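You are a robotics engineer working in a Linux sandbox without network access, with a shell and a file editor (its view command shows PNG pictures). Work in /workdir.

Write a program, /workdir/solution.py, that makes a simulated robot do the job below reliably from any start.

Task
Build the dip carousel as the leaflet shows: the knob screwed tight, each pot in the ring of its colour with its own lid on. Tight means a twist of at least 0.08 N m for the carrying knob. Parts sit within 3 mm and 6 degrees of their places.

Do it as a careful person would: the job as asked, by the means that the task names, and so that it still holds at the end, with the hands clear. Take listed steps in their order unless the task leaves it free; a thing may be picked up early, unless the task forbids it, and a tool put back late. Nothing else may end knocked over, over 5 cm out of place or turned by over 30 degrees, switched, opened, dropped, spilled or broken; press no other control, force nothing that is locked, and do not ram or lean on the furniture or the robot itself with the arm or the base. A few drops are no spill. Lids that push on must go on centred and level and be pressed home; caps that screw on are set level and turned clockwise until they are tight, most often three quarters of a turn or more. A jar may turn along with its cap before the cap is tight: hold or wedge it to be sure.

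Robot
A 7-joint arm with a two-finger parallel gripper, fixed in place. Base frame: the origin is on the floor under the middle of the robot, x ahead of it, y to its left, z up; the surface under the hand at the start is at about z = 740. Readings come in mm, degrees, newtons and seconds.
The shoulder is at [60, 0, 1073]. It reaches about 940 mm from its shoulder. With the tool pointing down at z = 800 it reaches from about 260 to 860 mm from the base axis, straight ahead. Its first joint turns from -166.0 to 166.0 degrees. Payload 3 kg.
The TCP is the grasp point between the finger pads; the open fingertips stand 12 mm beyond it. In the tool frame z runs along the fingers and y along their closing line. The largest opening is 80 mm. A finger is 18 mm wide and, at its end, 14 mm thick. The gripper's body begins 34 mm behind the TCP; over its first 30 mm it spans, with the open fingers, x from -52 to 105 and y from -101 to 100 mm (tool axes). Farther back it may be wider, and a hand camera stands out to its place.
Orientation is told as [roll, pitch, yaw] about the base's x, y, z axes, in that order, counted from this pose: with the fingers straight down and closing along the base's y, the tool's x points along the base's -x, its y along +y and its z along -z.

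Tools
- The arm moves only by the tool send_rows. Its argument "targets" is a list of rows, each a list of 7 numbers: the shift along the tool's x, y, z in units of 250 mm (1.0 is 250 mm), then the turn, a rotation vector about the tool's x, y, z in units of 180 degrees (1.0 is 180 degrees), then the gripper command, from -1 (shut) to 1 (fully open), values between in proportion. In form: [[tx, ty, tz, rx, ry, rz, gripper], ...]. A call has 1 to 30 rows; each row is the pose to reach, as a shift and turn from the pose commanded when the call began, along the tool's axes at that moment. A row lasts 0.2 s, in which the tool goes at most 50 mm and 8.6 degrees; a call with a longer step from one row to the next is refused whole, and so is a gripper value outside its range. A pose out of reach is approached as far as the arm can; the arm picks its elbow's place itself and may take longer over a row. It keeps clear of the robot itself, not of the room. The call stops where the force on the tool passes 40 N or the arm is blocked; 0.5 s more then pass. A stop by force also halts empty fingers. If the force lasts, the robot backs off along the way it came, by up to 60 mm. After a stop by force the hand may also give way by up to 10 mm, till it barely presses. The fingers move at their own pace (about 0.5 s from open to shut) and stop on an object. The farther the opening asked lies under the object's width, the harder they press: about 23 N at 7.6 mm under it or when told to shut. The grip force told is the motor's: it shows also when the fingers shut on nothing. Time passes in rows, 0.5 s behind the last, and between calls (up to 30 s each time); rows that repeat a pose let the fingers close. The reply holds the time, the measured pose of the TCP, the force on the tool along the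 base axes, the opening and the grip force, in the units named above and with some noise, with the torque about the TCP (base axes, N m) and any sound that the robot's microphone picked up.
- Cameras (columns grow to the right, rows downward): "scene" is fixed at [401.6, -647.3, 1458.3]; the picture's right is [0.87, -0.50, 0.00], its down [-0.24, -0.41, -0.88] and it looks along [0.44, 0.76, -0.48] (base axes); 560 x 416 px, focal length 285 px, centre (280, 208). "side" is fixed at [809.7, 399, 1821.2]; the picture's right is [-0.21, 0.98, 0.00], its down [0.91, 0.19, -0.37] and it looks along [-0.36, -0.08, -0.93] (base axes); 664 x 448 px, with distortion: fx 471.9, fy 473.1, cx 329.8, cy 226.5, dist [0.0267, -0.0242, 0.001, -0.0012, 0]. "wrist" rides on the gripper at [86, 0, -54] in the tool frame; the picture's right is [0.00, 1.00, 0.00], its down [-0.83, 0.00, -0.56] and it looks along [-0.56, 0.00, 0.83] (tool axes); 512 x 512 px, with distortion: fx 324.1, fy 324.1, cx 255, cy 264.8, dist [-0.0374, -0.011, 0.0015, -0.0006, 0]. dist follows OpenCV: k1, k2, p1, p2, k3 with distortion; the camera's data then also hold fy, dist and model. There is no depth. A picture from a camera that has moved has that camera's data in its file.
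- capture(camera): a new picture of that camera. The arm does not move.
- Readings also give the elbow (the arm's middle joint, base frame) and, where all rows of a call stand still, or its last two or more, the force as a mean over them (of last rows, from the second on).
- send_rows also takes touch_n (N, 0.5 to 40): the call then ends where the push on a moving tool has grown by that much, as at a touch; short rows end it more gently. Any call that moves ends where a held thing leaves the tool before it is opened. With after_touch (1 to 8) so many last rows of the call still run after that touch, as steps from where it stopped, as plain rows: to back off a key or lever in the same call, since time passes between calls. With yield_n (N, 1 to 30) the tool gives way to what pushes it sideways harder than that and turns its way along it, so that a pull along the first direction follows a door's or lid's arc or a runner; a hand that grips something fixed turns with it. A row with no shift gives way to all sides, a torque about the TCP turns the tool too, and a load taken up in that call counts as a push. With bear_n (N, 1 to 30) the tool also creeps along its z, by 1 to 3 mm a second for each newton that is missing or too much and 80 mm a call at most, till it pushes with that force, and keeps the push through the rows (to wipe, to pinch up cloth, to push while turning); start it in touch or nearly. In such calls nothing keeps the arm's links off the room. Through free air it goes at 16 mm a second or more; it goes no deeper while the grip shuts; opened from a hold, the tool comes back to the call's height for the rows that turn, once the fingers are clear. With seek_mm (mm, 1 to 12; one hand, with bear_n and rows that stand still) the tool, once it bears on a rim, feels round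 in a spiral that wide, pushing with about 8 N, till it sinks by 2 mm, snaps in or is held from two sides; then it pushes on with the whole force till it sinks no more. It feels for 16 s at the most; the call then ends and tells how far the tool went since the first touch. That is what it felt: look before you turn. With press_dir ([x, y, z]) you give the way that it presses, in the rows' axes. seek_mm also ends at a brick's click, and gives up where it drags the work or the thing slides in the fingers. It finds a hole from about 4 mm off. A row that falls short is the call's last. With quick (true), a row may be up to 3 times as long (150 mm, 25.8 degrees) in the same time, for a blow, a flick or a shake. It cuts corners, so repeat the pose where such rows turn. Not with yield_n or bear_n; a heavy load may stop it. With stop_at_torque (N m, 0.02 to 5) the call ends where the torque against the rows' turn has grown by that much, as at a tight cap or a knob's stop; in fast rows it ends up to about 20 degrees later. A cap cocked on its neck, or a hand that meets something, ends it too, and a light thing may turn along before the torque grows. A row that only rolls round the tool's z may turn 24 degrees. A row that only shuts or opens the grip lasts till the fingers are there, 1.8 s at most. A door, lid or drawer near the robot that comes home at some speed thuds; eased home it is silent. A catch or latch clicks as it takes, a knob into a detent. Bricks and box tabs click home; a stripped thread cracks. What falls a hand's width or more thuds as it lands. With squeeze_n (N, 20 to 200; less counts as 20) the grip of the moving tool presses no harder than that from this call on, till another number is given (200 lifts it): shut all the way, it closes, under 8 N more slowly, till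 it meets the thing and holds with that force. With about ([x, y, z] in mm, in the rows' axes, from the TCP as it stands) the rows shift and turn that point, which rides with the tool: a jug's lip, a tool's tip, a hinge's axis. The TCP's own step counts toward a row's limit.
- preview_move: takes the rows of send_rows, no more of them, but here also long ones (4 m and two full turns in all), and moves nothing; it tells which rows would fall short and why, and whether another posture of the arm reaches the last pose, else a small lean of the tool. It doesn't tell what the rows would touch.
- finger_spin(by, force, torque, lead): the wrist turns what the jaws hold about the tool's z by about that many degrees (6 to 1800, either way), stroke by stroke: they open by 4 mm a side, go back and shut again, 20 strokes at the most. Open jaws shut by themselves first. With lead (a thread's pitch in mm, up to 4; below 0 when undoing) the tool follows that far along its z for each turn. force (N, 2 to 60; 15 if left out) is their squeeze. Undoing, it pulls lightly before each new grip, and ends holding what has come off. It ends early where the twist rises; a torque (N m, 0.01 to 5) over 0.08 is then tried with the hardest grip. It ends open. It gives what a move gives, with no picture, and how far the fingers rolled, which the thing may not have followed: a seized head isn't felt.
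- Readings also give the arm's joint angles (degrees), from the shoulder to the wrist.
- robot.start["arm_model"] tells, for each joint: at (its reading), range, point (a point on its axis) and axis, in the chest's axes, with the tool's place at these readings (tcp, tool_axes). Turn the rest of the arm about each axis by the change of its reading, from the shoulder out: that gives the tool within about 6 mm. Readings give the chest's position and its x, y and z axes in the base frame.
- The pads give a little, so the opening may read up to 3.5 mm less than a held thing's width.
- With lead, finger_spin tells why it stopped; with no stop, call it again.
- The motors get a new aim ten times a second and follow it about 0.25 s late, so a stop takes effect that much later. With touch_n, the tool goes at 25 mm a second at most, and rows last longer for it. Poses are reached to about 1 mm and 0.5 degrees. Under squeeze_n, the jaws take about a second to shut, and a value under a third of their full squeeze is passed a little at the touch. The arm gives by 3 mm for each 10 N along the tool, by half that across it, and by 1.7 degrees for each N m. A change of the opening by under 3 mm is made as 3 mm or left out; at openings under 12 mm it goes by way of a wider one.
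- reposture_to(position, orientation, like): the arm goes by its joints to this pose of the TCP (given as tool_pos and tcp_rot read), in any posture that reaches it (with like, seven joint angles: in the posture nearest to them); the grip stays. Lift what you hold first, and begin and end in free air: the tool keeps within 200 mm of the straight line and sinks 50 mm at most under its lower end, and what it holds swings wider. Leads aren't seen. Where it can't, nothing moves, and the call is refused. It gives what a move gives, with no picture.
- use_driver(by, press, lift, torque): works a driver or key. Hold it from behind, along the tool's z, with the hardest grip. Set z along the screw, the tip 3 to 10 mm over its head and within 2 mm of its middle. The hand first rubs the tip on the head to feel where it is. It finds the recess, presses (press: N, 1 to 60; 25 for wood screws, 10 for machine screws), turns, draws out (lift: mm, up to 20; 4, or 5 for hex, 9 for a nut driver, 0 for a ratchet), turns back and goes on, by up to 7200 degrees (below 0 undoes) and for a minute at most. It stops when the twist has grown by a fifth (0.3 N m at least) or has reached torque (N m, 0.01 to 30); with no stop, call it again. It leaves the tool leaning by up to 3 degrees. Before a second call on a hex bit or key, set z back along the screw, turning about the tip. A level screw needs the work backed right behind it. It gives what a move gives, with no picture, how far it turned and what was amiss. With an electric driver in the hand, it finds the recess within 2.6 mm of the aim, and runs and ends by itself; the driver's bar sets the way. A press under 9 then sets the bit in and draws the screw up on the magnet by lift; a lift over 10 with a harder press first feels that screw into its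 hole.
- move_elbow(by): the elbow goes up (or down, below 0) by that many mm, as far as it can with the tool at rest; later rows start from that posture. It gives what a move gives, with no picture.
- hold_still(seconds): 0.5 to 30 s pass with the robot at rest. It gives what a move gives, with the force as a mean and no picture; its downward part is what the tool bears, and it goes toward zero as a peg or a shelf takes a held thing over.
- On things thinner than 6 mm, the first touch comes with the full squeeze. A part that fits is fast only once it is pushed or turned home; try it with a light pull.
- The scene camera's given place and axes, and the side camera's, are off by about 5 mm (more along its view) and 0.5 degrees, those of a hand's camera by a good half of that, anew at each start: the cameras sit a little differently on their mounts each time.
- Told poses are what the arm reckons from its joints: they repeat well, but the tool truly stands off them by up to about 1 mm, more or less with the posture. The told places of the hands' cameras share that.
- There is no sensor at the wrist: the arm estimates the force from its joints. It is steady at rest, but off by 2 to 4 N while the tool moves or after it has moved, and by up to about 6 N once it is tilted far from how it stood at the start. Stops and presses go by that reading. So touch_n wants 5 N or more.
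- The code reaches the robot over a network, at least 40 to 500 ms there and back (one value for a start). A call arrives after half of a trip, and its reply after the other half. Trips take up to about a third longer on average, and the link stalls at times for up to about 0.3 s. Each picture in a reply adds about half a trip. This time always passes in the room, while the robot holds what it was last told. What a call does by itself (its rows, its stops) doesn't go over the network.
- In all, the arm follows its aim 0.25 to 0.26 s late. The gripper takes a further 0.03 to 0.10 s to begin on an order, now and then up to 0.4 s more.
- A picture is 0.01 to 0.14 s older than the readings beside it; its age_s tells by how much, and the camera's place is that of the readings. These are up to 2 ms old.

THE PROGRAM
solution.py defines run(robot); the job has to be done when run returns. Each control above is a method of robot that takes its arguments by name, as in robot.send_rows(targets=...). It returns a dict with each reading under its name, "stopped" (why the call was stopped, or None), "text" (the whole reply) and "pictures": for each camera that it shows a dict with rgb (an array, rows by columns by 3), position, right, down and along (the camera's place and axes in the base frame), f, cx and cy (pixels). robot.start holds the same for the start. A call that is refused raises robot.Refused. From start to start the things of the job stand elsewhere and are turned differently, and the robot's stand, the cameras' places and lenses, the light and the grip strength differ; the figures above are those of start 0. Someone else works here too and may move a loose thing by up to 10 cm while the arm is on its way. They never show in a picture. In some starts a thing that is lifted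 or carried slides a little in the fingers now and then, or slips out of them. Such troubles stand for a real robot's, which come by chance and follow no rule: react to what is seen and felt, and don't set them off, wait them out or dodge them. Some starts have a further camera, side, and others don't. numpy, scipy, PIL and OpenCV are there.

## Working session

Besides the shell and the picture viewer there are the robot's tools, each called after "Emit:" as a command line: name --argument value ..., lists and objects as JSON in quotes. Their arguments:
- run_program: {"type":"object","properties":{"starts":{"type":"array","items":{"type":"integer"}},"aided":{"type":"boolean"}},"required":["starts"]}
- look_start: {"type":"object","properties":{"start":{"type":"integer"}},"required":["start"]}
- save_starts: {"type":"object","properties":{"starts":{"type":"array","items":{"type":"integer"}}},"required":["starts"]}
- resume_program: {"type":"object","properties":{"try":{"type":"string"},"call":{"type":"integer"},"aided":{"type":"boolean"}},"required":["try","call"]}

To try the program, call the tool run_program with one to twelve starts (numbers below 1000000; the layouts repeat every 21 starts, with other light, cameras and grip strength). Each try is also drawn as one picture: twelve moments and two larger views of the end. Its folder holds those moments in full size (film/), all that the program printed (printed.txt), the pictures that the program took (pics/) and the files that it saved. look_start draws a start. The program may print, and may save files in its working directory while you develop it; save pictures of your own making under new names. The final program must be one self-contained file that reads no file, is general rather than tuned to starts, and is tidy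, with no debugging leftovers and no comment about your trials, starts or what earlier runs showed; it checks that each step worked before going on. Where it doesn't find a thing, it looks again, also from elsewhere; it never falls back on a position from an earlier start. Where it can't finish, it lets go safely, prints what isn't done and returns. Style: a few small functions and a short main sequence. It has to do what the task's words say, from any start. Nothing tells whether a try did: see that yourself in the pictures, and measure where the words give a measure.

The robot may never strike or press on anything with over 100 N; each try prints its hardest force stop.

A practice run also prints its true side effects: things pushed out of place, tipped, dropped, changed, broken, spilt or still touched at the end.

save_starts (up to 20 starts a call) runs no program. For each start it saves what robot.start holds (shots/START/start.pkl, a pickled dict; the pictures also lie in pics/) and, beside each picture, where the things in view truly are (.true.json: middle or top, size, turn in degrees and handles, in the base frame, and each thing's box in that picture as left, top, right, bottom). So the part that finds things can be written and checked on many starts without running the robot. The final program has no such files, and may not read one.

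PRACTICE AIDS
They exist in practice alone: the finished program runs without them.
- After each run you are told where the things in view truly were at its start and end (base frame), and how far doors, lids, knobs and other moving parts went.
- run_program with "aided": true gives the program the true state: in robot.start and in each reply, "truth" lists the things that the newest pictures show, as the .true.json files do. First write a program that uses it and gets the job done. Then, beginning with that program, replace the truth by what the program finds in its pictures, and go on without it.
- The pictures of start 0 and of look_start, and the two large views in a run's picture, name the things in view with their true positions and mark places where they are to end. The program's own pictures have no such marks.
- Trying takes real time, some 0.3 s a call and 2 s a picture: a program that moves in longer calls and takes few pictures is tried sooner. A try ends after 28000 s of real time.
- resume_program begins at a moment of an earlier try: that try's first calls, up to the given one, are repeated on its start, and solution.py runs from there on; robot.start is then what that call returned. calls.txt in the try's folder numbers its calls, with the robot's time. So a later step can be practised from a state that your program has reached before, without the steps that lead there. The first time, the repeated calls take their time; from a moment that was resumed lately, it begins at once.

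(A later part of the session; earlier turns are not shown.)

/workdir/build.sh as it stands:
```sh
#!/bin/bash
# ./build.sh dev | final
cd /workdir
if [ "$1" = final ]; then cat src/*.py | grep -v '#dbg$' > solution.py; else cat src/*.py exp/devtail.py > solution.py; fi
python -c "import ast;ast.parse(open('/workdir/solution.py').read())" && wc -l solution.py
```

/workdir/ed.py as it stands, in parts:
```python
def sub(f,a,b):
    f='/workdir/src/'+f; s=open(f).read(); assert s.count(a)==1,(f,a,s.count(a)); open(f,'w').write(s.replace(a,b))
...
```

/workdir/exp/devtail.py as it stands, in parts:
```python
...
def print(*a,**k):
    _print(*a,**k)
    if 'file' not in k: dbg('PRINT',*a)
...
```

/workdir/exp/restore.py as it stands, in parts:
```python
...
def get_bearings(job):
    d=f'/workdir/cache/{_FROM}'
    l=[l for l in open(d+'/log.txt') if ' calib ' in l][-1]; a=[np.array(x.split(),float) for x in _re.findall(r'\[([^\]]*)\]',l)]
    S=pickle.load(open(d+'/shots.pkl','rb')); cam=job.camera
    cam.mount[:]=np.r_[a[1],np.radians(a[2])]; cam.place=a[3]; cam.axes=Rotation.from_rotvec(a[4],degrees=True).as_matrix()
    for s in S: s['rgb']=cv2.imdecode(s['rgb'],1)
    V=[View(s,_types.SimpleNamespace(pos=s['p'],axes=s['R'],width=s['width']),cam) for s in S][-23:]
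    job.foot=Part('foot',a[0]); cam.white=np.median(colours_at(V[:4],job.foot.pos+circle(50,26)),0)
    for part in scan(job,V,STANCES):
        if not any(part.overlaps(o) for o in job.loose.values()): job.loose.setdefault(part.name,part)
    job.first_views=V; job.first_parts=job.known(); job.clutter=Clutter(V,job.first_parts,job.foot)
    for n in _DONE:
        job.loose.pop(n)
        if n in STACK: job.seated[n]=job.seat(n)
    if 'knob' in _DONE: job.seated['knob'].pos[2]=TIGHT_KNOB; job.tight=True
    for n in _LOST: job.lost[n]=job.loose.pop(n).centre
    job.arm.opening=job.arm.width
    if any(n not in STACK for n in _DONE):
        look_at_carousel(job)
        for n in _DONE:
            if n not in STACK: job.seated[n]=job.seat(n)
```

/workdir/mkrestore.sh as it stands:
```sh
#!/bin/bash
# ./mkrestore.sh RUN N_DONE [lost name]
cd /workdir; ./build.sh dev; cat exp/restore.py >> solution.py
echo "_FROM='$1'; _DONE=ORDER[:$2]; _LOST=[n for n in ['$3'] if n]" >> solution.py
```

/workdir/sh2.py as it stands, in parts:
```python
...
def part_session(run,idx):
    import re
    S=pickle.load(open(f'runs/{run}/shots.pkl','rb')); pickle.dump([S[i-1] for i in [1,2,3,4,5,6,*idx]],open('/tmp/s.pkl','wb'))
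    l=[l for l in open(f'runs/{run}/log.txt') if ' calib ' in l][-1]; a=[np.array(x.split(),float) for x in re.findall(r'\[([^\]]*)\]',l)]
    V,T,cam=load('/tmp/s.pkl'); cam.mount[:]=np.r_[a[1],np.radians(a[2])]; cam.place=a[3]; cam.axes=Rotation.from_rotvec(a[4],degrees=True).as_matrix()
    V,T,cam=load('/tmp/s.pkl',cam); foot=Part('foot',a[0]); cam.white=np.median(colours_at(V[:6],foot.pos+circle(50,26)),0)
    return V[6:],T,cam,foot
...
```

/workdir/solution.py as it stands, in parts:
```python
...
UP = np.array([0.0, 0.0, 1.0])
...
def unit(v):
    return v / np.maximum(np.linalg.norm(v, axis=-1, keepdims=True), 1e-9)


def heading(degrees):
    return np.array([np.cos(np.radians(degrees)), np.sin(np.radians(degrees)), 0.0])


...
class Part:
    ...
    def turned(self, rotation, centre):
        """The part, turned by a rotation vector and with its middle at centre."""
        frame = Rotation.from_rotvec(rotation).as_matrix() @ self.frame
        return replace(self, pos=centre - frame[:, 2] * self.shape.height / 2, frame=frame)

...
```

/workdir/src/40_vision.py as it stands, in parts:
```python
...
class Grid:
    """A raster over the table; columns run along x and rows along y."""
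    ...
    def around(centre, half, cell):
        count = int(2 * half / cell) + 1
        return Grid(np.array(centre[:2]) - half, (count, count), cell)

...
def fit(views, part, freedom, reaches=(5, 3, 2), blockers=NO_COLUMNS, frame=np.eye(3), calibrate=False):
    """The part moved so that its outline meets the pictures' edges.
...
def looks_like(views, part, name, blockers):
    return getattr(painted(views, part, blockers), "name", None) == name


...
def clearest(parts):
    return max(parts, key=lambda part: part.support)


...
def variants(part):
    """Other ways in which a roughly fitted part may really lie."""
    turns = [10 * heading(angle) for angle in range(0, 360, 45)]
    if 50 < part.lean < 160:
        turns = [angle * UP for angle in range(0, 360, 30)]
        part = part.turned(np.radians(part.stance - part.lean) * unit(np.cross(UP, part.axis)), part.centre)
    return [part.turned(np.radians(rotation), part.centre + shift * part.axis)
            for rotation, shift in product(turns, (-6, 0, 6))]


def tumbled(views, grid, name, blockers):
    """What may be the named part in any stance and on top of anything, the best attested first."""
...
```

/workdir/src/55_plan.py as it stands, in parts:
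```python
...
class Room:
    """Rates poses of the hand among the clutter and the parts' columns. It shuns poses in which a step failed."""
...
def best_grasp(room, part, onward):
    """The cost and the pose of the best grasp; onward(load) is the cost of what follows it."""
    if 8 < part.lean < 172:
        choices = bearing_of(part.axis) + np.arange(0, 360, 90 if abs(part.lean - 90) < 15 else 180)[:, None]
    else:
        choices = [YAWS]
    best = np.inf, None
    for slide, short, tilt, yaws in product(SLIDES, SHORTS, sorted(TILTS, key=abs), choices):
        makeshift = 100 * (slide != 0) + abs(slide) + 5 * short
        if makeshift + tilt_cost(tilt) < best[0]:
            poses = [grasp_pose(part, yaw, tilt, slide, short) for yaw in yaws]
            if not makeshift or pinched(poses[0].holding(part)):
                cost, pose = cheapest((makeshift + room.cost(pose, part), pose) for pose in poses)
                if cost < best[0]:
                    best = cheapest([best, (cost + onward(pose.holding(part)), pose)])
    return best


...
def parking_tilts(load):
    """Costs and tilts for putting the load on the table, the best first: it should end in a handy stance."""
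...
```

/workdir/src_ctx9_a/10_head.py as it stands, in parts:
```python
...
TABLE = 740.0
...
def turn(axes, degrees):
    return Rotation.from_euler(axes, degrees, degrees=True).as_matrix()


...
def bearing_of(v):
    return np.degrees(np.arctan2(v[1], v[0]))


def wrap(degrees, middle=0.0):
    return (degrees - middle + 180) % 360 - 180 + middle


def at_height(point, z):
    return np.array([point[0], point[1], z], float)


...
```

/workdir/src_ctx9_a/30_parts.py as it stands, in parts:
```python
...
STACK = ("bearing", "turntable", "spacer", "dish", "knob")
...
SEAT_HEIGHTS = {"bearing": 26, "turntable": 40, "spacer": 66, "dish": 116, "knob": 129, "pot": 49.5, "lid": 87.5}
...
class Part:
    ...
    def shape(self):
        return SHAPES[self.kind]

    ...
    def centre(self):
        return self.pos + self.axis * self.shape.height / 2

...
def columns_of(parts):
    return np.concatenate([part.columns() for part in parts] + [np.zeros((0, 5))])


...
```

View /workdir/v/m.png

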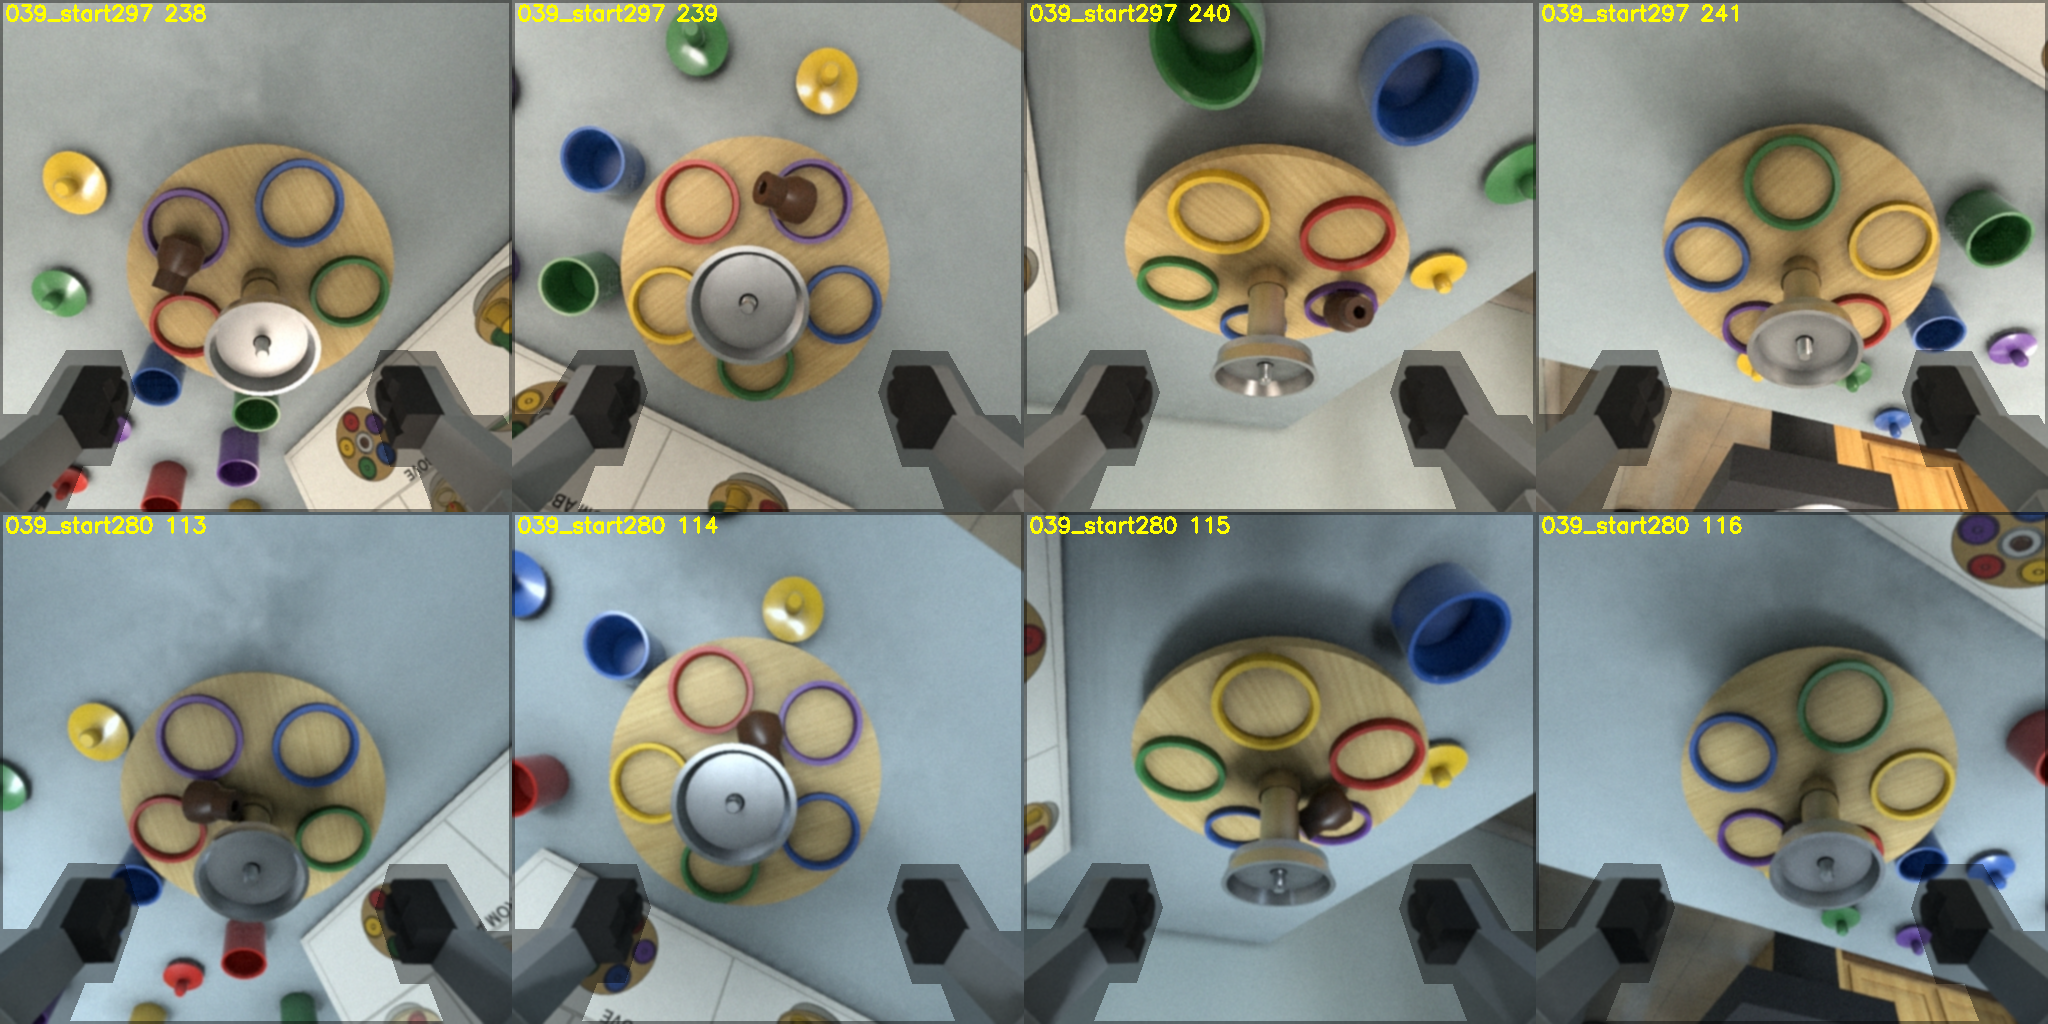

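```bash
cd /workdir; cat > t73.py <<'E'
from sh2 import *
class Free:
    def clearance(s,p): return np.full(p.shape[:-1],500.)
for run,idxs,tr in (('039_start280',[[113,114,115,116],[137,138,139,140],[161,162,163,164]],[617,337,810]),('039_start297',[[238,239,240,241]],[586,282,811])):
  W,T,cam,foot=part_session(run,sum(idxs,[])); tr=np.array(tr,float)
  known=[foot]+[Part(k,at_height(foot.pos,TABLE+SEAT_HEIGHTS[k])) for k in STACK[:4]]; B=columns_of(known)
  for j in range(len(idxs)):
    V=W[4*j:4*j+4]
    def mk(l,a):
        p=Part('knob',np.zeros(3),turn('yz',[l,a])); p.pos=tr-p.axis*19.5; return p
    p=clearest(fit(V,mk(118,a),(3,3,3,10,10,15),(7,5,3,2),B) for a in range(0,360,20))
    print(run,'true fit',p.centre.round(1),round(p.lean),round(p.support,2),round(p.merit),looks_like(V,p,'knob',B))
    S=tumbled(V,Grid.around(foot.pos+[-9,17,0],146,2.0),'knob',B)
    print('   ',[(q.centre.round(),round(q.lean),round(q.support,2),round(q.merit)) for q in S[:2]])
  c,g=best_grasp(Room(Free(),B,[]),p,lambda load: parking_tilts(load)[0][0]); print(c,g and (g.pos-p.centre,wrap(g.yaw-bearing_of(p.axis)),g.tilt))
E
sed -i 's/90 if abs(part.lean - 90) < 15 else 180/90 if abs(part.lean - 90) < 35 else 180/' src/55_plan.py; python t73.py
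```

```text
039_start280 true fit [617.1 337.  810.1] 119 0.53 32 True
    [(array([612., 333., 799.]), 5, np.float64(0.43), 13), (array([612., 333., 799.]), 5, np.float64(0.42), 12)]
039_start280 true fit [616.8 337.2 810.1] 119 0.52 29 True
    [(array([611., 334., 800.]), 11, np.float64(0.42), 11), (array([612., 334., 799.]), 8, np.float64(0.41), 11)]
039_start280 true fit [616.9 337.  810.1] 119 0.55 33 True
    [(array([612., 332., 799.]), 7, np.float64(0.44), 14), (array([612., 332., 799.]), 8, np.float64(0.44), 14)]
inf None
039_start297 true fit [586.1 283.5 811.2] 123 0.59 57 True
    [(array([586., 283., 809.]), 110, np.float64(0.43), 20), (array([586., 283., 809.]), 109, np.float64(0.41), 18)]
64.04885343211724 (array([-2.26377098, -0.37306807,  3.27660818]), np.float64(-90.0), -35)
```

```bash
cd /workdir; python - <<'E'
from ed import *
sub('40_vision.py','''    turns = [10 * heading(angle) for angle in range(0, 360, 45)]
    if 50 < part.lean < 160:
        turns = [angle * UP for angle in range(0, 360, 30)]
        part = part.turned(np.radians(part.stance - part.lean) * unit(np.cross(UP, part.axis)), part.centre)
    return [part.turned(np.radians(rotation), part.centre + shift * part.axis)
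            for rotation, shift in product(turns, (-6, 0, 6))]
''','''    ways = [(part, 10 * heading(angle)) for angle in range(0, 360, 45)]
    if 50 < part.lean < 160:
        lying = part.turned(np.radians(part.stance - part.lean) * unit(np.cross(UP, part.axis)), part.centre)
        ways += [(lying, angle * UP) for angle in range(0, 360, 30)]
    return [start.turned(np.radians(rotation), part.centre + shift * start.axis)
            for (start, rotation), shift in product(ways, (-6, 0, 6))]
''')
E
python t73.py; timeout 300 python t41.py | tail -n 1 ; ./mkrestore.sh 039_start297 4 knob; sed -i "s/job.lost\[n\]=job.loose.pop(n).centre/job.loose.pop(n); job.lost[n]=job.arm.pos.copy()/" solution.py
```

```text
039_start280 true fit [617.1 337.  810.1] 119 0.53 32 True
    [(array([612., 333., 799.]), 5, np.float64(0.43), 13), (array([612., 333., 799.]), 5, np.float64(0.42), 12)]
039_start280 true fit [616.8 337.2 810.1] 119 0.52 29 True
    [(array([611., 334., 800.]), 11, np.float64(0.42), 11), (array([612., 334., 799.]), 8, np.float64(0.41), 11)]
039_start280 true fit [616.9 337.  810.1] 119 0.55 33 True
    [(array([612., 332., 799.]), 7, np.float64(0.44), 14), (array([612., 332., 799.]), 8, np.float64(0.44), 14)]
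inf None
039_start297 true fit [586.1 283.5 811.2] 123 0.59 57 True
    [(array([586., 283., 811.]), 123, np.float64(0.6), 60), (array([586., 283., 811.]), 123, np.float64(0.6), 60)]
64.04885343211724 (array([-2.26377098, -0.37306807,  3.27660818]), np.float64(-90.0), -35)
020_start63 23; 020_start64 23; 020_start65 23; 020_start66 23; 020_start67 23; 020_start68 23; 020_start70 23; 021_start64 23; 021_start65 23; 021_start66 23; 021_start67 23; 021_start69 23; 021_start71 23; 021_start72 23; 021_start73 23; 021_start74 23; 021_start75 23; 022_start65 23; 022_start75 23; 022_start76 23; 022_start77 23; 022_start78 23; 022_start79 23; 022_start80 23; 022_start81 23; 022_start82 23; 022_start83 23; 024_start79 23; 024_start83 23; 024_start84 23; 025_start79 23; 025_start83 23; 025_start84 23; 026_start100 24; 026_start103 24; 026_start84 24; 026_start86 24; 026_start89 24; 026_start91 24; 026_start94 24; 026_start99 24; 027_start85 24; 027_start87 24; 027_start92 24; 029_start210 24; 030_start216 24; 030_start217 24; 030_start218 24; 030_start219 24; 030_start220 24; 030_start221 24; 030_start222 24; 030_start223 24; 031_start224 24; 031_start225 24; 031_start226 24; 031_start227 24; 031_start228 24; 031_start229 24; 031_start230 24; 031_start231 24; 032_start232 24; 032_start242 24; 032_start245 24; 032_start250 24; 033_start250 20; 034_start251 24; 034_start252 24; 034_start253 24; 034_start254 24; 034_start255 24; 034_start256 24; 034_start257 24; 034_start258 24; 034_start259 24; 034_start260 24; 034_start261 24; 034_start262 24; 035_start263 24; 035_start264 24; 035_start265 24; 035_start266 24; 035_start267 24; 035_start268 24; 035_start269 24; 035_start270 24; 035_start271 24; 035_start272 24; 035_start273 24; 035_start274 24; 036_start275 24; 036_start279 24; 036_start283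 24; 036_start286 24; 036_start290 24; 036_start292 24; 037_start279 20; 038_start283 22; 039_start276 24; 039_start280 24; 039_start284 24; 039_start288 24; 039_start293 24; 039_start297 24; 1822 solution.py
```

Emit:
resume_program --try "039_start297" --call 571 --aided true

```text
start 297: the program ran to its end; ended at 3228 s after 667 calls; force stops 0; side effects: none; picture: runs/040_start297/film.png
truly, at the start (base frame, mm): bearing ring middle [437.0, 440.0, 747.0], turned -70.0 degrees; carousel turntable middle [652.0, 546.0, 753.0], turned -47.0 degrees; spacer tube middle [457.0, 736.0, 765.0], turned -105.0 degrees; garnish dish middle [410.0, 562.0, 747.0], turned 59.0 degrees; red dip pot middle [713.0, -31.0, 762.0], turned 23.0 degrees; red pot lid middle [605.0, -104.0, 755.0], turned 130.0 degrees; yellow dip pot middle [839.0, -48.0, 762.0], turned -69.0 degrees; yellow pot lid middle [485.0, 271.0, 755.0], turned -36.0 degrees; green dip pot middle [727.0, 162.0, 762.0], turned -112.0 degrees; green pot lid middle [507.0, 164.0, 755.0], turned -123.0 degrees; blue dip pot middle [627.0, 142.0, 762.0], turned -177.0 degrees; blue pot lid middle [439.0, 63.0, 755.0], turned 44.0 degrees; purple dip pot middle [759.0, 73.0, 762.0], turned 57.0 degrees; purple pot lid middle [614.0, 18.0, 755.0], turned 17.0 degrees; carrying knob middle [495.0, 354.0, 756.0], turned -38.0 degrees; marble carousel foot middle [650.0, 290.0, 806.0], turned -90.0 degrees
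truly, at the end (base frame, mm): bearing ring middle [650.0, 290.0, 773.0], turned 116.0 degrees; carousel turntable middle [650.0, 290.0, 793.0], turned -27.0 degrees; spacer tube middle [650.0, 290.0, 831.0], turned -28.0 degrees; garnish dish middle [650.0, 290.0, 863.0], turned 30.0 degrees; red dip pot middle [619.0, 229.0, 812.0], turned -168.0 degrees; red pot lid middle [619.0, 229.0, 842.0], turned -48.0 degrees; yellow dip pot middle [699.0, 241.0, 812.0], turned -113.0 degrees; yellow pot lid middle [699.0, 242.0, 842.0], turned -86.0 degrees; green dip pot middle [712.0, 322.0, 812.0], turned 157.0 degrees; green pot lid middle [713.0, 322.0, 842.0], turned -135.0 degrees; blue dip pot middle [639.0, 360.0, 812.0], turned -105.0 degrees; blue pot lid middle [638.0, 360.0, 842.0], turned 64.0 degrees; purple dip pot middle [581.0, 301.0, 812.0], turned 6.0 degrees; purple pot lid middle [581.0, 301.0, 842.0], turned 107.0 degrees; carrying knob middle [650.0, 290.0, 881.0], turned -44.0 degrees; marble carousel foot middle [650.0, 290.0, 806.0], turned -91.0 degrees
the jaws did not close on the knob
the jaws did not close on the knob
the knob can't be reached
the knob is not where it was
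the jaws did not close on the yellow pot
The carousel is built.
```

```bash
cd /workdir; ./build.sh final; awk 'length>120' solution.py | wc -l; grep -n "dbg\|truth\|open(\|pickle" solution.py; python -m pyflakes solution.py 2>&1 | head; python - <<'E'
import ast,re
s=open('/workdir/solution.py').read(); t=ast.parse(s)
names=[n.name for n in ast.walk(t) if isinstance(n,(ast.FunctionDef,ast.ClassDef))]+[x.id for n in t.body if isinstance(n,ast.Assign) for tg in n.targets for x in ast.walk(tg) if isinstance(x,ast.Name)]
print('unused:',[n for n in names if len(re.findall(r'\b'+n+r'\b',s))<2])
print('longest:',sorted([(n.end_lineno-n.lineno+1,n.name) for n in ast.walk(t) if isinstance(n,ast.FunctionDef)])[-5:])
E
cp solution.py final_v2.py
```

```text
1739 solution.py
0
python3.13: No module named pyflakes
unused: []
longest: [(24, 'draw_near'), (25, 'edges'), (26, 'tumbled'), (30, 'outline'), (35, 'fit')]
```

Emit:
run_program --starts '[300,301,302,303,304,305,306,307,308,309,310]'

```text
start 300: the program ran to its end; ended at 1266 s after 435 calls; force stops 0; side effects: none; picture: runs/041_start300/film.png
truly, at the start (base frame, mm): bearing ring middle [327.0, 663.0, 747.0], turned 128.0 degrees; carousel turntable middle [219.0, 786.0, 753.0], turned -47.0 degrees; spacer tube middle [288.0, 448.0, 765.0], turned 55.0 degrees; garnish dish middle [158.0, 575.0, 747.0], turned -47.0 degrees; red dip pot middle [800.0, 435.0, 762.0], turned 107.0 degrees; red pot lid middle [736.0, 501.0, 755.0], turned -34.0 degrees; yellow dip pot middle [624.0, 485.0, 762.0], turned 102.0 degrees; yellow pot lid middle [389.0, 361.0, 755.0], turned -36.0 degrees; green dip pot middle [296.0, 597.0, 762.0], turned -48.0 degrees; green pot lid middle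 [485.0, 366.0, 755.0], turned 40.0 degrees; blue dip pot middle [694.0, 297.0, 762.0], turned 63.0 degrees; blue pot lid middle [503.0, 226.0, 755.0], turned -140.0 degrees; purple dip pot middle [570.0, 169.0, 762.0], turned 93.0 degrees; purple pot lid middle [667.0, 223.0, 755.0], turned -135.0 degrees; carrying knob middle [395.0, 722.0, 756.0], turned 159.0 degrees; marble carousel foot middle [467.0, 523.0, 806.0], turned -45.0 degrees
truly, at the end (base frame, mm): bearing ring middle [467.0, 524.0, 773.0], turned 128.0 degrees; carousel turntable middle [467.0, 524.0, 793.0], turned -54.0 degrees; spacer tube middle [467.0, 523.0, 831.0], turned 44.0 degrees; garnish dish middle [467.0, 523.0, 863.0], turned -77.0 degrees; red dip pot middle [410.0, 482.0, 812.0], turned 87.0 degrees; red pot lid middle [410.0, 482.0, 842.0], turned -87.0 degrees; yellow dip pot middle [488.0, 458.0, 812.0], turned 51.0 degrees; yellow pot lid middle [487.0, 458.0, 842.0], turned -166.0 degrees; green dip pot middle [537.0, 524.0, 812.0], turned -125.0 degrees; green pot lid middle [537.0, 523.0, 842.0], turned -19.0 degrees; blue dip pot middle [489.0, 590.0, 812.0], turned 61.0 degrees; blue pot lid middle [489.0, 590.0, 842.0], turned -104.0 degrees; purple dip pot middle [411.0, 564.0, 812.0], turned 143.0 degrees; purple pot lid middle [410.0, 564.0, 842.0], turned -95.0 degrees; carrying knob middle [467.0, 523.0, 881.0], turned -54.0 degrees; marble carousel foot middle [467.0, 523.0, 806.0], turned -45.0 degrees
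the arm did not get to its pose (stopped in row 4: the held thing left the tool; the commanded pose is now the measured one)
The carousel is built.

start 301: the program ran to its end; ended at 1159 s after 412 calls; force stops 0; side effects: none; picture: runs/041_start301/film.png
truly, at the start (base frame, mm): bearing ring middle [488.0, 394.0, 747.0], turned 146.0 degrees; carousel turntable middle [628.0, 605.0, 753.0], turned -49.0 degrees; spacer tube middle [423.0, 297.0, 765.0], turned 60.0 degrees; garnish dish middle [423.0, 766.0, 747.0], turned -94.0 degrees; red dip pot middle [755.0, 183.0, 762.0], turned -17.0 degrees; red pot lid middle [736.0, 79.0, 755.0], turned 167.0 degrees; yellow dip pot middle [744.0, -23.0, 762.0], turned 128.0 degrees; yellow pot lid middle [515.0, 302.0, 755.0], turned -87.0 degrees; green dip pot middle [890.0, 116.0, 762.0], turned 81.0 degrees; green pot lid middle [463.0, 200.0, 755.0], turned -149.0 degrees; blue dip pot middle [614.0, 208.0, 762.0], turned 149.0 degrees; blue pot lid middle [616.0, 98.0, 755.0], turned -150.0 degrees; purple dip pot middle [607.0, -44.0, 762.0], turned -84.0 degrees; purple pot lid middle [470.0, 89.0, 755.0], turned -1.0 degrees; carrying knob middle [442.0, 594.0, 756.0], turned -22.0 degrees; juice pan middle [501.0, -239.0, 755.0], turned -65.0 degrees
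truly, at the end (base frame, mm): bearing ring middle [650.0, 340.0, 773.0], turned 135.0 degrees; carousel turntable middle [650.0, 340.0, 793.0], turned -49.0 degrees; spacer tube middle [650.0, 340.0, 831.0], turned 60.0 degrees; garnish dish middle [650.0, 340.0, 863.0], turned -104.0 degrees; red dip pot middle [598.0, 295.0, 812.0], turned 113.0 degrees; red pot lid middle [599.0, 295.0, 842.0], turned -53.0 degrees; yellow dip pot middle [677.0, 276.0, 812.0], turned -152.0 degrees; yellow pot lid middle [677.0, 277.0, 842.0], turned -148.0 degrees; green dip pot middle [720.0, 347.0, 812.0], turned -170.0 degrees; green pot lid middle [720.0, 347.0, 842.0], turned 179.0 degrees; blue dip pot middle [666.0, 409.0, 812.0], turned -161.0 degrees; blue pot lid middle [666.0, 409.0, 842.0], turned -110.0 degrees; purple dip pot middle [589.0, 376.0, 812.0], turned -4.0 degrees; purple pot lid middle [590.0, 375.0, 842.0], turned 59.0 degrees; carrying knob middle [650.0, 340.0, 881.0], turned -60.0 degrees; marble carousel foot middle [650.0, 340.0, 806.0], turned -90.0 degrees
the bearing is not where it was
The carousel is built.

start 302: the program ran to its end; ended at 1478 s after 503 calls; force stops 0; side effects: none; picture: runs/041_start302/film.png
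truly, at the start (base frame, mm): bearing ring middle [458.0, 487.0, 747.0], turned -66.0 degrees; carousel turntable middle [666.0, 608.0, 753.0], turned -49.0 degrees; spacer tube middle [511.0, 227.0, 765.0], turned 179.0 degrees; garnish dish middle [438.0, 710.0, 747.0], turned -21.0 degrees; red dip pot middle [781.0, 100.0, 762.0], turned -18.0 degrees; red pot lid middle [489.0, 110.0, 755.0], turned -118.0 degrees; yellow dip pot middle [745.0, 208.0, 762.0], turned 124.0 degrees; yellow pot lid middle [471.0, 346.0, 755.0], turned -63.0 degrees; green dip pot middle [944.0, 40.0, 762.0], turned -13.0 degrees; green pot lid middle [394.0, 194.0, 755.0], turned -132.0 degrees; blue dip pot middle [670.0, -10.0, 762.0], turned 21.0 degrees; blue pot lid middle [476.0, -15.0, 755.0], turned -135.0 degrees; purple dip pot middle [585.0, 27.0, 762.0], turned -6.0 degrees; purple pot lid middle [696.0, 97.0, 755.0], turned 74.0 degrees; carrying knob middle [479.0, 418.0, 756.0], turned 167.0 degrees; marble carousel foot middle [650.0, 340.0, 806.0], turned -90.0 degrees
truly, at the end (base frame, mm): bearing ring middle [650.0, 340.0, 773.0], turned -87.0 degrees; carousel turntable middle [650.0, 340.0, 793.0], turned -29.0 degrees; spacer tube middle [650.0, 340.0, 831.0], turned -172.0 degrees; garnish dish middle [650.0, 340.0, 863.0], turned -129.0 degrees; red dip pot middle [616.0, 280.0, 812.0], turned 137.0 degrees; red pot lid middle [617.0, 280.0, 842.0], turned 32.0 degrees; yellow dip pot middle [697.0, 289.0, 812.0], turned 113.0 degrees; yellow pot lid middle [696.0, 290.0, 842.0], turned -123.0 degrees; green dip pot middle [713.0, 370.0, 812.0], turned -104.0 degrees; green pot lid middle [713.0, 371.0, 842.0], turned -152.0 degrees; blue dip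 pot middle [642.0, 410.0, 812.0], turned 110.0 degrees; blue pot lid middle [642.0, 410.0, 842.0], turned -105.0 degrees; purple dip pot middle [582.0, 354.0, 812.0], turned -86.0 degrees; purple pot lid middle [582.0, 353.0, 842.0], turned 160.0 degrees; carrying knob middle [650.0, 340.0, 881.0], turned -75.0 degrees; marble carousel foot middle [650.0, 340.0, 806.0], turned -90.0 degrees
the bearing is not where it was
the arm did not get to its pose (stopped in row 10: the held thing left the tool; the commanded pose is now the measured one)
the arm did not get to its pose (out of reach)
the arm did not get to its pose (out of reach)
the hand met something on its way down
The carousel is built.

start 303: the program ran to its end; ended at 1277 s after 496 calls; force stops 0; side effects: none; picture: runs/041_start303/film.png
truly, at the start (base frame, mm): bearing ring middle [468.0, 439.0, 747.0], turned 4.0 degrees; carousel turntable middle [725.0, 571.0, 753.0], turned 104.0 degrees; spacer tube middle [555.0, 426.0, 765.0], turned 59.0 degrees; garnish dish middle [528.0, 664.0, 747.0], turned -46.0 degrees; red dip pot middle [762.0, -35.0, 762.0], turned 49.0 degrees; red pot lid middle [556.0, -72.0, 755.0], turned 154.0 degrees; yellow dip pot middle [545.0, 216.0, 762.0], turned 180.0 degrees; yellow pot lid middle [486.0, 348.0, 755.0], turned 18.0 degrees; green dip pot middle [756.0, 122.0, 762.0], turned 136.0 degrees; green pot lid middle [657.0, -83.0, 755.0], turned 52.0 degrees; blue dip pot middle [882.0, 42.0, 762.0], turned 59.0 degrees; blue pot lid middle [489.0, 142.0, 755.0], turned -107.0 degrees; purple dip pot middle [592.0, 129.0, 762.0], turned 178.0 degrees; purple pot lid middle [561.0, 42.0, 755.0], turned -145.0 degrees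; carrying knob middle [676.0, 154.0, 756.0], turned 158.0 degrees
truly, at the end (base frame, mm): bearing ring middle [700.0, 289.0, 773.0], turned -47.0 degrees; carousel turntable middle [700.0, 291.0, 793.0], turned -6.0 degrees; spacer tube middle [700.0, 290.0, 831.0], turned 37.0 degrees; garnish dish middle [700.0, 290.0, 863.0], turned -173.0 degrees; red dip pot middle [692.0, 221.0, 812.0], turned 56.0 degrees; red pot lid middle [692.0, 222.0, 842.0], turned 51.0 degrees; yellow dip pot middle [763.0, 261.0, 812.0], turned 119.0 degrees; yellow pot lid middle [763.0, 262.0, 842.0], turned -53.0 degrees; green dip pot middle [747.0, 342.0, 812.0], turned 145.0 degrees; green pot lid middle [747.0, 341.0, 842.0], turned 84.0 degrees; blue dip pot middle [665.0, 351.0, 812.0], turned -1.0 degrees; blue pot lid middle [665.0, 351.0, 842.0], turned -77.0 degrees; purple dip pot middle [632.0, 276.0, 812.0], turned -83.0 degrees; purple pot lid middle [633.0, 276.0, 842.0], turned -35.0 degrees; carrying knob middle [700.0, 290.0, 881.0], turned -55.0 degrees; marble carousel foot middle [700.0, 290.0, 806.0], turned -90.0 degrees
the arm did not get to its pose (stopped in row 4: the held thing left the tool; the commanded pose is now the measured one)
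the arm did not get to its pose (stopped in row 3: the held thing left the tool; the commanded pose is now the measured one)
The carousel is built.

start 304: the program ran to its end; ended at 1119 s after 423 calls; force stops 0; side effects: none; picture: runs/041_start304/film.png
truly, at the start (base frame, mm): bearing ring middle [447.0, 448.0, 747.0], turned -76.0 degrees; carousel turntable middle [648.0, 537.0, 753.0], turned -89.0 degrees; spacer tube middle [451.0, 692.0, 765.0], turned -32.0 degrees; garnish dish middle [454.0, 535.0, 747.0], turned 118.0 degrees; red dip pot middle [858.0, -63.0, 762.0], turned 11.0 degrees; red pot lid middle [445.0, 188.0, 755.0], turned -157.0 degrees; yellow dip pot middle [692.0, 44.0, 762.0], turned -56.0 degrees; yellow pot lid middle [432.0, 328.0, 755.0], turned 146.0 degrees; green dip pot middle [563.0, -55.0, 762.0], turned 58.0 degrees; green pot lid middle [580.0, 138.0, 755.0], turned 172.0 degrees; blue dip pot middle [447.0, 3.0, 762.0], turned 46.0 degrees; blue pot lid middle [462.0, 98.0, 755.0], turned -87.0 degrees; purple dip pot middle [746.0, 166.0, 762.0], turned -2.0 degrees; purple pot lid middle [606.0, 57.0, 755.0], turned -95.0 degrees; carrying knob middle [525.0, 376.0, 756.0], turned -126.0 degrees
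truly, at the end (base frame, mm): bearing ring middle [650.0, 290.0, 773.0], turned -97.0 degrees; carousel turntable middle [650.0, 290.0, 793.0], turned -89.0 degrees; spacer tube middle [650.0, 290.0, 831.0], turned -73.0 degrees; garnish dish middle [650.0, 290.0, 863.0], turned 87.0 degrees; red dip pot middle [581.0, 288.0, 812.0], turned -38.0 degrees; red pot lid middle [582.0, 288.0, 842.0], turned -77.0 degrees; yellow dip pot middle [630.0, 224.0, 812.0], turned -36.0 degrees; yellow pot lid middle [630.0, 224.0, 842.0], turned -24.0 degrees; green dip pot middle [709.0, 250.0, 812.0], turned 17.0 degrees; green pot lid middle [708.0, 251.0, 842.0], turned 112.0 degrees; blue dip pot middle [706.0, 333.0, 812.0], turned 86.0 degrees; blue pot lid middle [706.0, 332.0, 842.0], turned -77.0 degrees; purple dip pot middle [627.0, 356.0, 812.0], turned -2.0 degrees; purple pot lid middle [627.0, 356.0, 842.0], turned -69.0 degrees; carrying knob middle [650.0, 290.0, 881.0], turned -45.0 degrees; carousel leaflet middle [899.0, 228.0, 873.0], turned -92.0 degrees
the purple lid is not where it was
The carousel is built.

start 305: the program ran to its end; ended at 1304 s after 480 calls; force stops 0; side effects: none; picture: runs/041_start305/film.png
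truly, at the start (base frame, mm): bearing ring middle [467.0, 420.0, 747.0], turned -175.0 degrees; carousel turntable middle [654.0, 538.0, 753.0], turned -51.0 degrees; spacer tube middle [433.0, 527.0, 765.0], turned 150.0 degrees; garnish dish middle [461.0, 626.0, 747.0], turned -94.0 degrees; red dip pot middle [811.0, -75.0, 762.0], turned 46.0 degrees; red pot lid middle [710.0, -43.0, 755.0], turned -164.0 degrees; yellow dip pot middle [765.0, 58.0, 762.0], turned 171.0 degrees; yellow pot lid middle [484.0, 299.0, 755.0], turned -72.0 degrees; green dip pot middle [732.0, 134.0, 762.0], turned 172.0 degrees; green pot lid middle [445.0, 200.0, 755.0], turned -66.0 degrees; blue dip pot middle [575.0, 132.0, 762.0], turned -115.0 degrees; blue pot lid middle [460.0, 18.0, 755.0], turned -50.0 degrees; purple dip pot middle [649.0, 128.0, 762.0], turned 87.0 degrees; purple pot lid middle [587.0, 19.0, 755.0], turned -26.0 degrees; carrying knob middle [460.0, 365.0, 759.0], turned -90.0 degrees; wheel knob middle [585.0, -170.0, 751.0], turned -90.0 degrees
truly, at the end (base frame, mm): bearing ring middle [650.0, 290.0, 773.0], turned 164.0 degrees; carousel turntable middle [650.0, 290.0, 793.0], turned -161.0 degrees; spacer tube middle [650.0, 290.0, 831.0], turned 120.0 degrees; garnish dish middle [650.0, 290.0, 863.0], turned -124.0 degrees; red dip pot middle [629.0, 356.0, 812.0], turned 146.0 degrees; red pot lid middle [629.0, 355.0, 842.0], turned -119.0 degrees; yellow dip pot middle [581.0, 289.0, 812.0], turned -38.0 degrees; yellow pot lid middle [581.0, 288.0, 842.0], turned 48.0 degrees; green dip pot middle [629.0, 223.0, 812.0], turned -168.0 degrees; green pot lid middle [629.0, 224.0, 842.0], turned 144.0 degrees; blue dip pot middle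 [707.0, 250.0, 812.0], turned -155.0 degrees; blue pot lid middle [706.0, 250.0, 842.0], turned -100.0 degrees; purple dip pot middle [706.0, 332.0, 812.0], turned 97.0 degrees; purple pot lid middle [707.0, 331.0, 842.0], turned -6.0 degrees; carrying knob middle [650.0, 290.0, 881.0], turned 85.0 degrees; marble carousel foot middle [650.0, 290.0, 806.0], turned -91.0 degrees
the turntable is not where it was
the arm did not get to its pose (stopped in row 3: the held thing left the tool; the commanded pose is now the measured one)
The carousel is built.

start 306: the program ran to its end; ended at 1008 s after 349 calls; force stops 0; side effects: none; picture: runs/041_start306/film.png
truly, at the start (base frame, mm): bearing ring middle [449.0, 463.0, 747.0], turned 136.0 degrees; carousel turntable middle [658.0, 588.0, 753.0], turned -60.0 degrees; spacer tube middle [413.0, 393.0, 765.0], turned 77.0 degrees; garnish dish middle [447.0, 593.0, 747.0], turned 97.0 degrees; red dip pot middle [887.0, 66.0, 762.0], turned -16.0 degrees; red pot lid middle [508.0, 57.0, 755.0], turned -30.0 degrees; yellow dip pot middle [637.0, 35.0, 762.0], turned 0.0 degrees; yellow pot lid middle [489.0, 325.0, 755.0], turned -110.0 degrees; green dip pot middle [737.0, 174.0, 762.0], turned 15.0 degrees; green pot lid middle [479.0, 190.0, 755.0], turned 56.0 degrees; blue dip pot middle [728.0, -60.0, 762.0], turned 33.0 degrees; blue pot lid middle [587.0, -64.0, 755.0], turned -179.0 degrees; purple dip pot middle [725.0, 90.0, 762.0], turned -78.0 degrees; purple pot lid middle [626.0, 170.0, 755.0], turned -157.0 degrees; carrying knob middle [411.0, 106.0, 756.0], turned 173.0 degrees
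truly, at the end (base frame, mm): bearing ring middle [650.0, 340.0, 773.0], turned 124.0 degrees; carousel turntable middle [650.0, 341.0, 793.0], turned -61.0 degrees; spacer tube middle [650.0, 340.0, 831.0], turned 57.0 degrees; garnish dish middle [650.0, 340.0, 863.0], turned 66.0 degrees; red dip pot middle [589.0, 307.0, 812.0], turned 4.0 degrees; red pot lid middle [590.0, 307.0, 842.0], turned 101.0 degrees; yellow dip pot middle [663.0, 272.0, 812.0], turned -100.0 degrees; yellow pot lid middle [663.0, 272.0, 842.0], turned 170.0 degrees; green dip pot middle [719.0, 331.0, 812.0], turned -96.0 degrees; green pot lid middle [719.0, 331.0, 842.0], turned 15.0 degrees; blue dip pot middle [680.0, 404.0, 812.0], turned 92.0 degrees; blue pot lid middle [679.0, 403.0, 842.0], turned -129.0 degrees; purple dip pot middle [598.0, 388.0, 812.0], turned -158.0 degrees; purple pot lid middle [599.0, 387.0, 842.0], turned -107.0 degrees; carrying knob middle [650.0, 340.0, 881.0], turned -40.0 degrees; marble carousel foot middle [650.0, 340.0, 806.0], turned -91.0 degrees
The carousel is built.

start 307: the program ran to its end; ended at 1394 s after 485 calls; force stops 0; side effects: none; picture: runs/041_start307/film.png
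truly, at the start (base frame, mm): bearing ring middle [508.0, 508.0, 747.0], turned -157.0 degrees; carousel turntable middle [681.0, 553.0, 753.0], turned 103.0 degrees; spacer tube middle [536.0, 361.0, 765.0], turned 97.0 degrees; garnish dish middle [493.0, 714.0, 747.0], turned 25.0 degrees; red dip pot middle [764.0, -131.0, 762.0], turned 108.0 degrees; red pot lid middle [822.0, 9.0, 755.0], turned -72.0 degrees; yellow dip pot middle [784.0, 88.0, 762.0], turned -175.0 degrees; yellow pot lid middle [526.0, 297.0, 755.0], turned -61.0 degrees; green dip pot middle [666.0, 24.0, 762.0], turned -161.0 degrees; green pot lid middle [493.0, 167.0, 755.0], turned 105.0 degrees; blue dip pot middle [558.0, 54.0, 762.0], turned -164.0 degrees; blue pot lid middle [525.0, -65.0, 755.0], turned -171.0 degrees; purple dip pot middle [638.0, -107.0, 762.0], turned -101.0 degrees; purple pot lid middle [695.0, 102.0, 755.0], turned -109.0 degrees; carrying knob middle [604.0, 136.0, 756.0], turned -21.0 degrees; wheel knob middle [635.0, -170.0, 751.0], turned -90.0 degrees
truly, at the end (base frame, mm): bearing ring middle [700.0, 290.0, 773.0], turned -179.0 degrees; carousel turntable middle [700.0, 290.0, 793.0], turned 94.0 degrees; spacer tube middle [700.0, 290.0, 831.0], turned 86.0 degrees; garnish dish middle [700.0, 290.0, 863.0], turned -6.0 degrees; red dip pot middle [770.0, 296.0, 812.0], turned 48.0 degrees; red pot lid middle [770.0, 296.0, 842.0], turned -52.0 degrees; yellow dip pot middle [717.0, 359.0, 812.0], turned -112.0 degrees; yellow pot lid middle [717.0, 358.0, 842.0], turned -41.0 degrees; green dip pot middle [641.0, 327.0, 812.0], turned 27.0 degrees; green pot lid middle [641.0, 328.0, 842.0], turned 160.0 degrees; blue dip pot middle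 [646.0, 246.0, 812.0], turned 177.0 degrees; blue pot lid middle [647.0, 246.0, 842.0], turned -21.0 degrees; purple dip pot middle [726.0, 225.0, 812.0], turned -51.0 degrees; purple pot lid middle [725.0, 226.0, 842.0], turned 161.0 degrees; carrying knob middle [700.0, 290.0, 881.0], turned -46.0 degrees; marble carousel foot middle [700.0, 290.0, 806.0], turned -92.0 degrees
the yellow pot is not where it was
the arm did not get to its pose (stopped in row 4: the held thing left the tool; the commanded pose is now the measured one)
The carousel is built.

start 308: the program ran to its end; ended at 1228 s after 394 calls; force stops 0; side effects: none; picture: runs/041_start308/film.png
truly, at the start (base frame, mm): bearing ring middle [533.0, 385.0, 747.0], turned 123.0 degrees; carousel turntable middle [740.0, 475.0, 753.0], turned -50.0 degrees; spacer tube middle [543.0, 452.0, 765.0], turned -70.0 degrees; garnish dish middle [515.0, 641.0, 747.0], turned 81.0 degrees; red dip pot middle [834.0, -117.0, 762.0], turned 179.0 degrees; red pot lid middle [621.0, 151.0, 755.0], turned -93.0 degrees; yellow dip pot middle [797.0, 94.0, 762.0], turned -70.0 degrees; yellow pot lid middle [543.0, 297.0, 755.0], turned 114.0 degrees; green dip pot middle [921.0, -51.0, 762.0], turned -50.0 degrees; green pot lid middle [533.0, 186.0, 755.0], turned -175.0 degrees; blue dip pot middle [563.0, -71.0, 762.0], turned -140.0 degrees; blue pot lid middle [575.0, 28.0, 755.0], turned -66.0 degrees; purple dip pot middle [653.0, -7.0, 762.0], turned 100.0 degrees; purple pot lid middle [763.0, -41.0, 755.0], turned 165.0 degrees; carrying knob middle [513.0, 513.0, 756.0], turned 157.0 degrees; marble carousel foot middle [750.0, 240.0, 806.0], turned -90.0 degrees
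truly, at the end (base frame, mm): bearing ring middle [750.0, 241.0, 773.0], turned 63.0 degrees; carousel turntable middle [750.0, 241.0, 793.0], turned -58.0 degrees; spacer tube middle [750.0, 240.0, 831.0], turned -99.0 degrees; garnish dish middle [750.0, 240.0, 863.0], turned 42.0 degrees; red dip pot middle [692.0, 204.0, 812.0], turned -42.0 degrees; red pot lid middle [693.0, 204.0, 842.0], turned 45.0 degrees; yellow dip pot middle [766.0, 173.0, 812.0], turned 129.0 degrees; yellow pot lid middle [765.0, 173.0, 842.0], turned -6.0 degrees; green dip pot middle [820.0, 235.0, 812.0], turned -94.0 degrees; green pot lid middle [819.0, 235.0, 842.0], turned 73.0 degrees; blue dip pot middle [777.0, 305.0, 812.0], turned -80.0 degrees; blue pot lid middle [776.0, 305.0, 842.0], turned -76.0 degrees; purple dip pot middle [697.0, 285.0, 812.0], turned 169.0 degrees; purple pot lid middle [697.0, 284.0, 842.0], turned -120.0 degrees; carrying knob middle [750.0, 240.0, 881.0], turned -71.0 degrees; marble carousel foot middle [750.0, 240.0, 806.0], turned -90.0 degrees
the carousel seems to have been moved
The carousel is built.

start 309: the program ran to its end; ended at 955 s after 358 calls; force stops 0; side effects: none; picture: runs/041_start309/film.png
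truly, at the start (base frame, mm): bearing ring middle [559.0, 439.0, 747.0], turned -20.0 degrees; carousel turntable middle [592.0, 618.0, 753.0], turned 97.0 degrees; spacer tube middle [648.0, 434.0, 765.0], turned 39.0 degrees; garnish dish middle [417.0, 595.0, 747.0], turned -66.0 degrees; red dip pot middle [680.0, -69.0, 762.0], turned 178.0 degrees; red pot lid middle [440.0, 299.0, 755.0], turned -109.0 degrees; yellow dip pot middle [641.0, -176.0, 762.0], turned 163.0 degrees; yellow pot lid middle [425.0, 406.0, 755.0], turned 75.0 degrees; green dip pot middle [581.0, -98.0, 762.0], turned -107.0 degrees; green pot lid middle [465.0, 165.0, 755.0], turned -73.0 degrees; blue dip pot middle [573.0, 66.0, 762.0], turned -44.0 degrees; blue pot lid middle [681.0, 63.0, 755.0], turned 111.0 degrees; purple dip pot middle [779.0, -106.0, 762.0], turned -77.0 degrees; purple pot lid middle [457.0, -99.0, 755.0], turned 41.0 degrees; carrying knob middle [401.0, 496.0, 756.0], turned 19.0 degrees; marble carousel foot middle [600.0, 240.0, 806.0], turned -90.0 degrees
truly, at the end (base frame, mm): bearing ring middle [600.0, 240.0, 773.0], turned -70.0 degrees; carousel turntable middle [600.0, 240.0, 793.0], turned 97.0 degrees; spacer tube middle [600.0, 240.0, 831.0], turned -10.0 degrees; garnish dish middle [600.0, 240.0, 863.0], turned -95.0 degrees; red dip pot middle [670.0, 248.0, 812.0], turned 178.0 degrees; red pot lid middle [669.0, 247.0, 842.0], turned 160.0 degrees; yellow dip pot middle [614.0, 309.0, 812.0], turned -116.0 degrees; yellow pot lid middle [614.0, 308.0, 842.0], turned 35.0 degrees; green dip pot middle [540.0, 274.0, 812.0], turned 44.0 degrees; green pot lid middle [540.0, 274.0, 842.0], turned -3.0 degrees; blue dip pot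 middle [549.0, 193.0, 812.0], turned -54.0 degrees; blue pot lid middle [549.0, 194.0, 842.0], turned -39.0 degrees; purple dip pot middle [629.0, 175.0, 812.0], turned 13.0 degrees; purple pot lid middle [629.0, 176.0, 842.0], turned -19.0 degrees; carrying knob middle [600.0, 240.0, 881.0], turned -59.0 degrees; marble carousel foot middle [600.0, 240.0, 806.0], turned -90.0 degrees
The carousel is built.

start 310: the program ran to its end; ended at 1338 s after 468 calls; force stops 0; side effects: none; picture: runs/041_start310/film.png
truly, at the start (base frame, mm): bearing ring middle [542.0, 470.0, 747.0], turned 7.0 degrees; carousel turntable middle [702.0, 584.0, 753.0], turned -177.0 degrees; spacer tube middle [775.0, 442.0, 765.0], turned -122.0 degrees; garnish dish middle [515.0, 663.0, 747.0], turned 77.0 degrees; red dip pot middle [832.0, 40.0, 762.0], turned -86.0 degrees; red pot lid middle [594.0, 111.0, 755.0], turned 100.0 degrees; yellow dip pot middle [684.0, 119.0, 762.0], turned 130.0 degrees; yellow pot lid middle [563.0, 257.0, 755.0], turned 22.0 degrees; green dip pot middle [952.0, -7.0, 762.0], turned 20.0 degrees; green pot lid middle [499.0, 132.0, 755.0], turned 171.0 degrees; blue dip pot middle [748.0, -91.0, 762.0], turned 48.0 degrees; blue pot lid middle [484.0, 53.0, 755.0], turned 54.0 degrees; purple dip pot middle [590.0, -67.0, 762.0], turned -130.0 degrees; purple pot lid middle [707.0, -2.0, 755.0], turned -31.0 degrees; carrying knob middle [576.0, 354.0, 756.0], turned 179.0 degrees; wheel knob middle [635.0, -170.0, 751.0], turned -90.0 degrees
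truly, at the end (base frame, mm): bearing ring middle [701.0, 290.0, 773.0], turned -14.0 degrees; carousel turntable middle [701.0, 290.0, 793.0], turned -138.0 degrees; spacer tube middle [701.0, 290.0, 831.0], turned 105.0 degrees; garnish dish middle [701.0, 290.0, 863.0], turned 75.0 degrees; red dip pot middle [655.0, 341.0, 812.0], turned -37.0 degrees; red pot lid middle [656.0, 341.0, 842.0], turned 139.0 degrees; yellow dip pot middle [637.0, 261.0, 812.0], turned 139.0 degrees; yellow pot lid middle [638.0, 260.0, 842.0], turned 41.0 degrees; green dip pot middle [709.0, 219.0, 812.0], turned 109.0 degrees; green pot lid middle [710.0, 219.0, 842.0], turned 169.0 degrees; blue dip pot middle [769.0, 274.0, 812.0], turned 27.0 degrees; blue pot lid middle [769.0, 274.0, 842.0], turned 23.0 degrees; purple dip pot middle [736.0, 349.0, 812.0], turned -141.0 degrees; purple pot lid middle [736.0, 348.0, 842.0], turned 19.0 degrees; carrying knob middle [700.0, 290.0, 881.0], turned -74.0 degrees; marble carousel foot middle [700.0, 290.0, 806.0], turned -90.0 degrees
the turntable lies askew in the jaws
The carousel is built.
```

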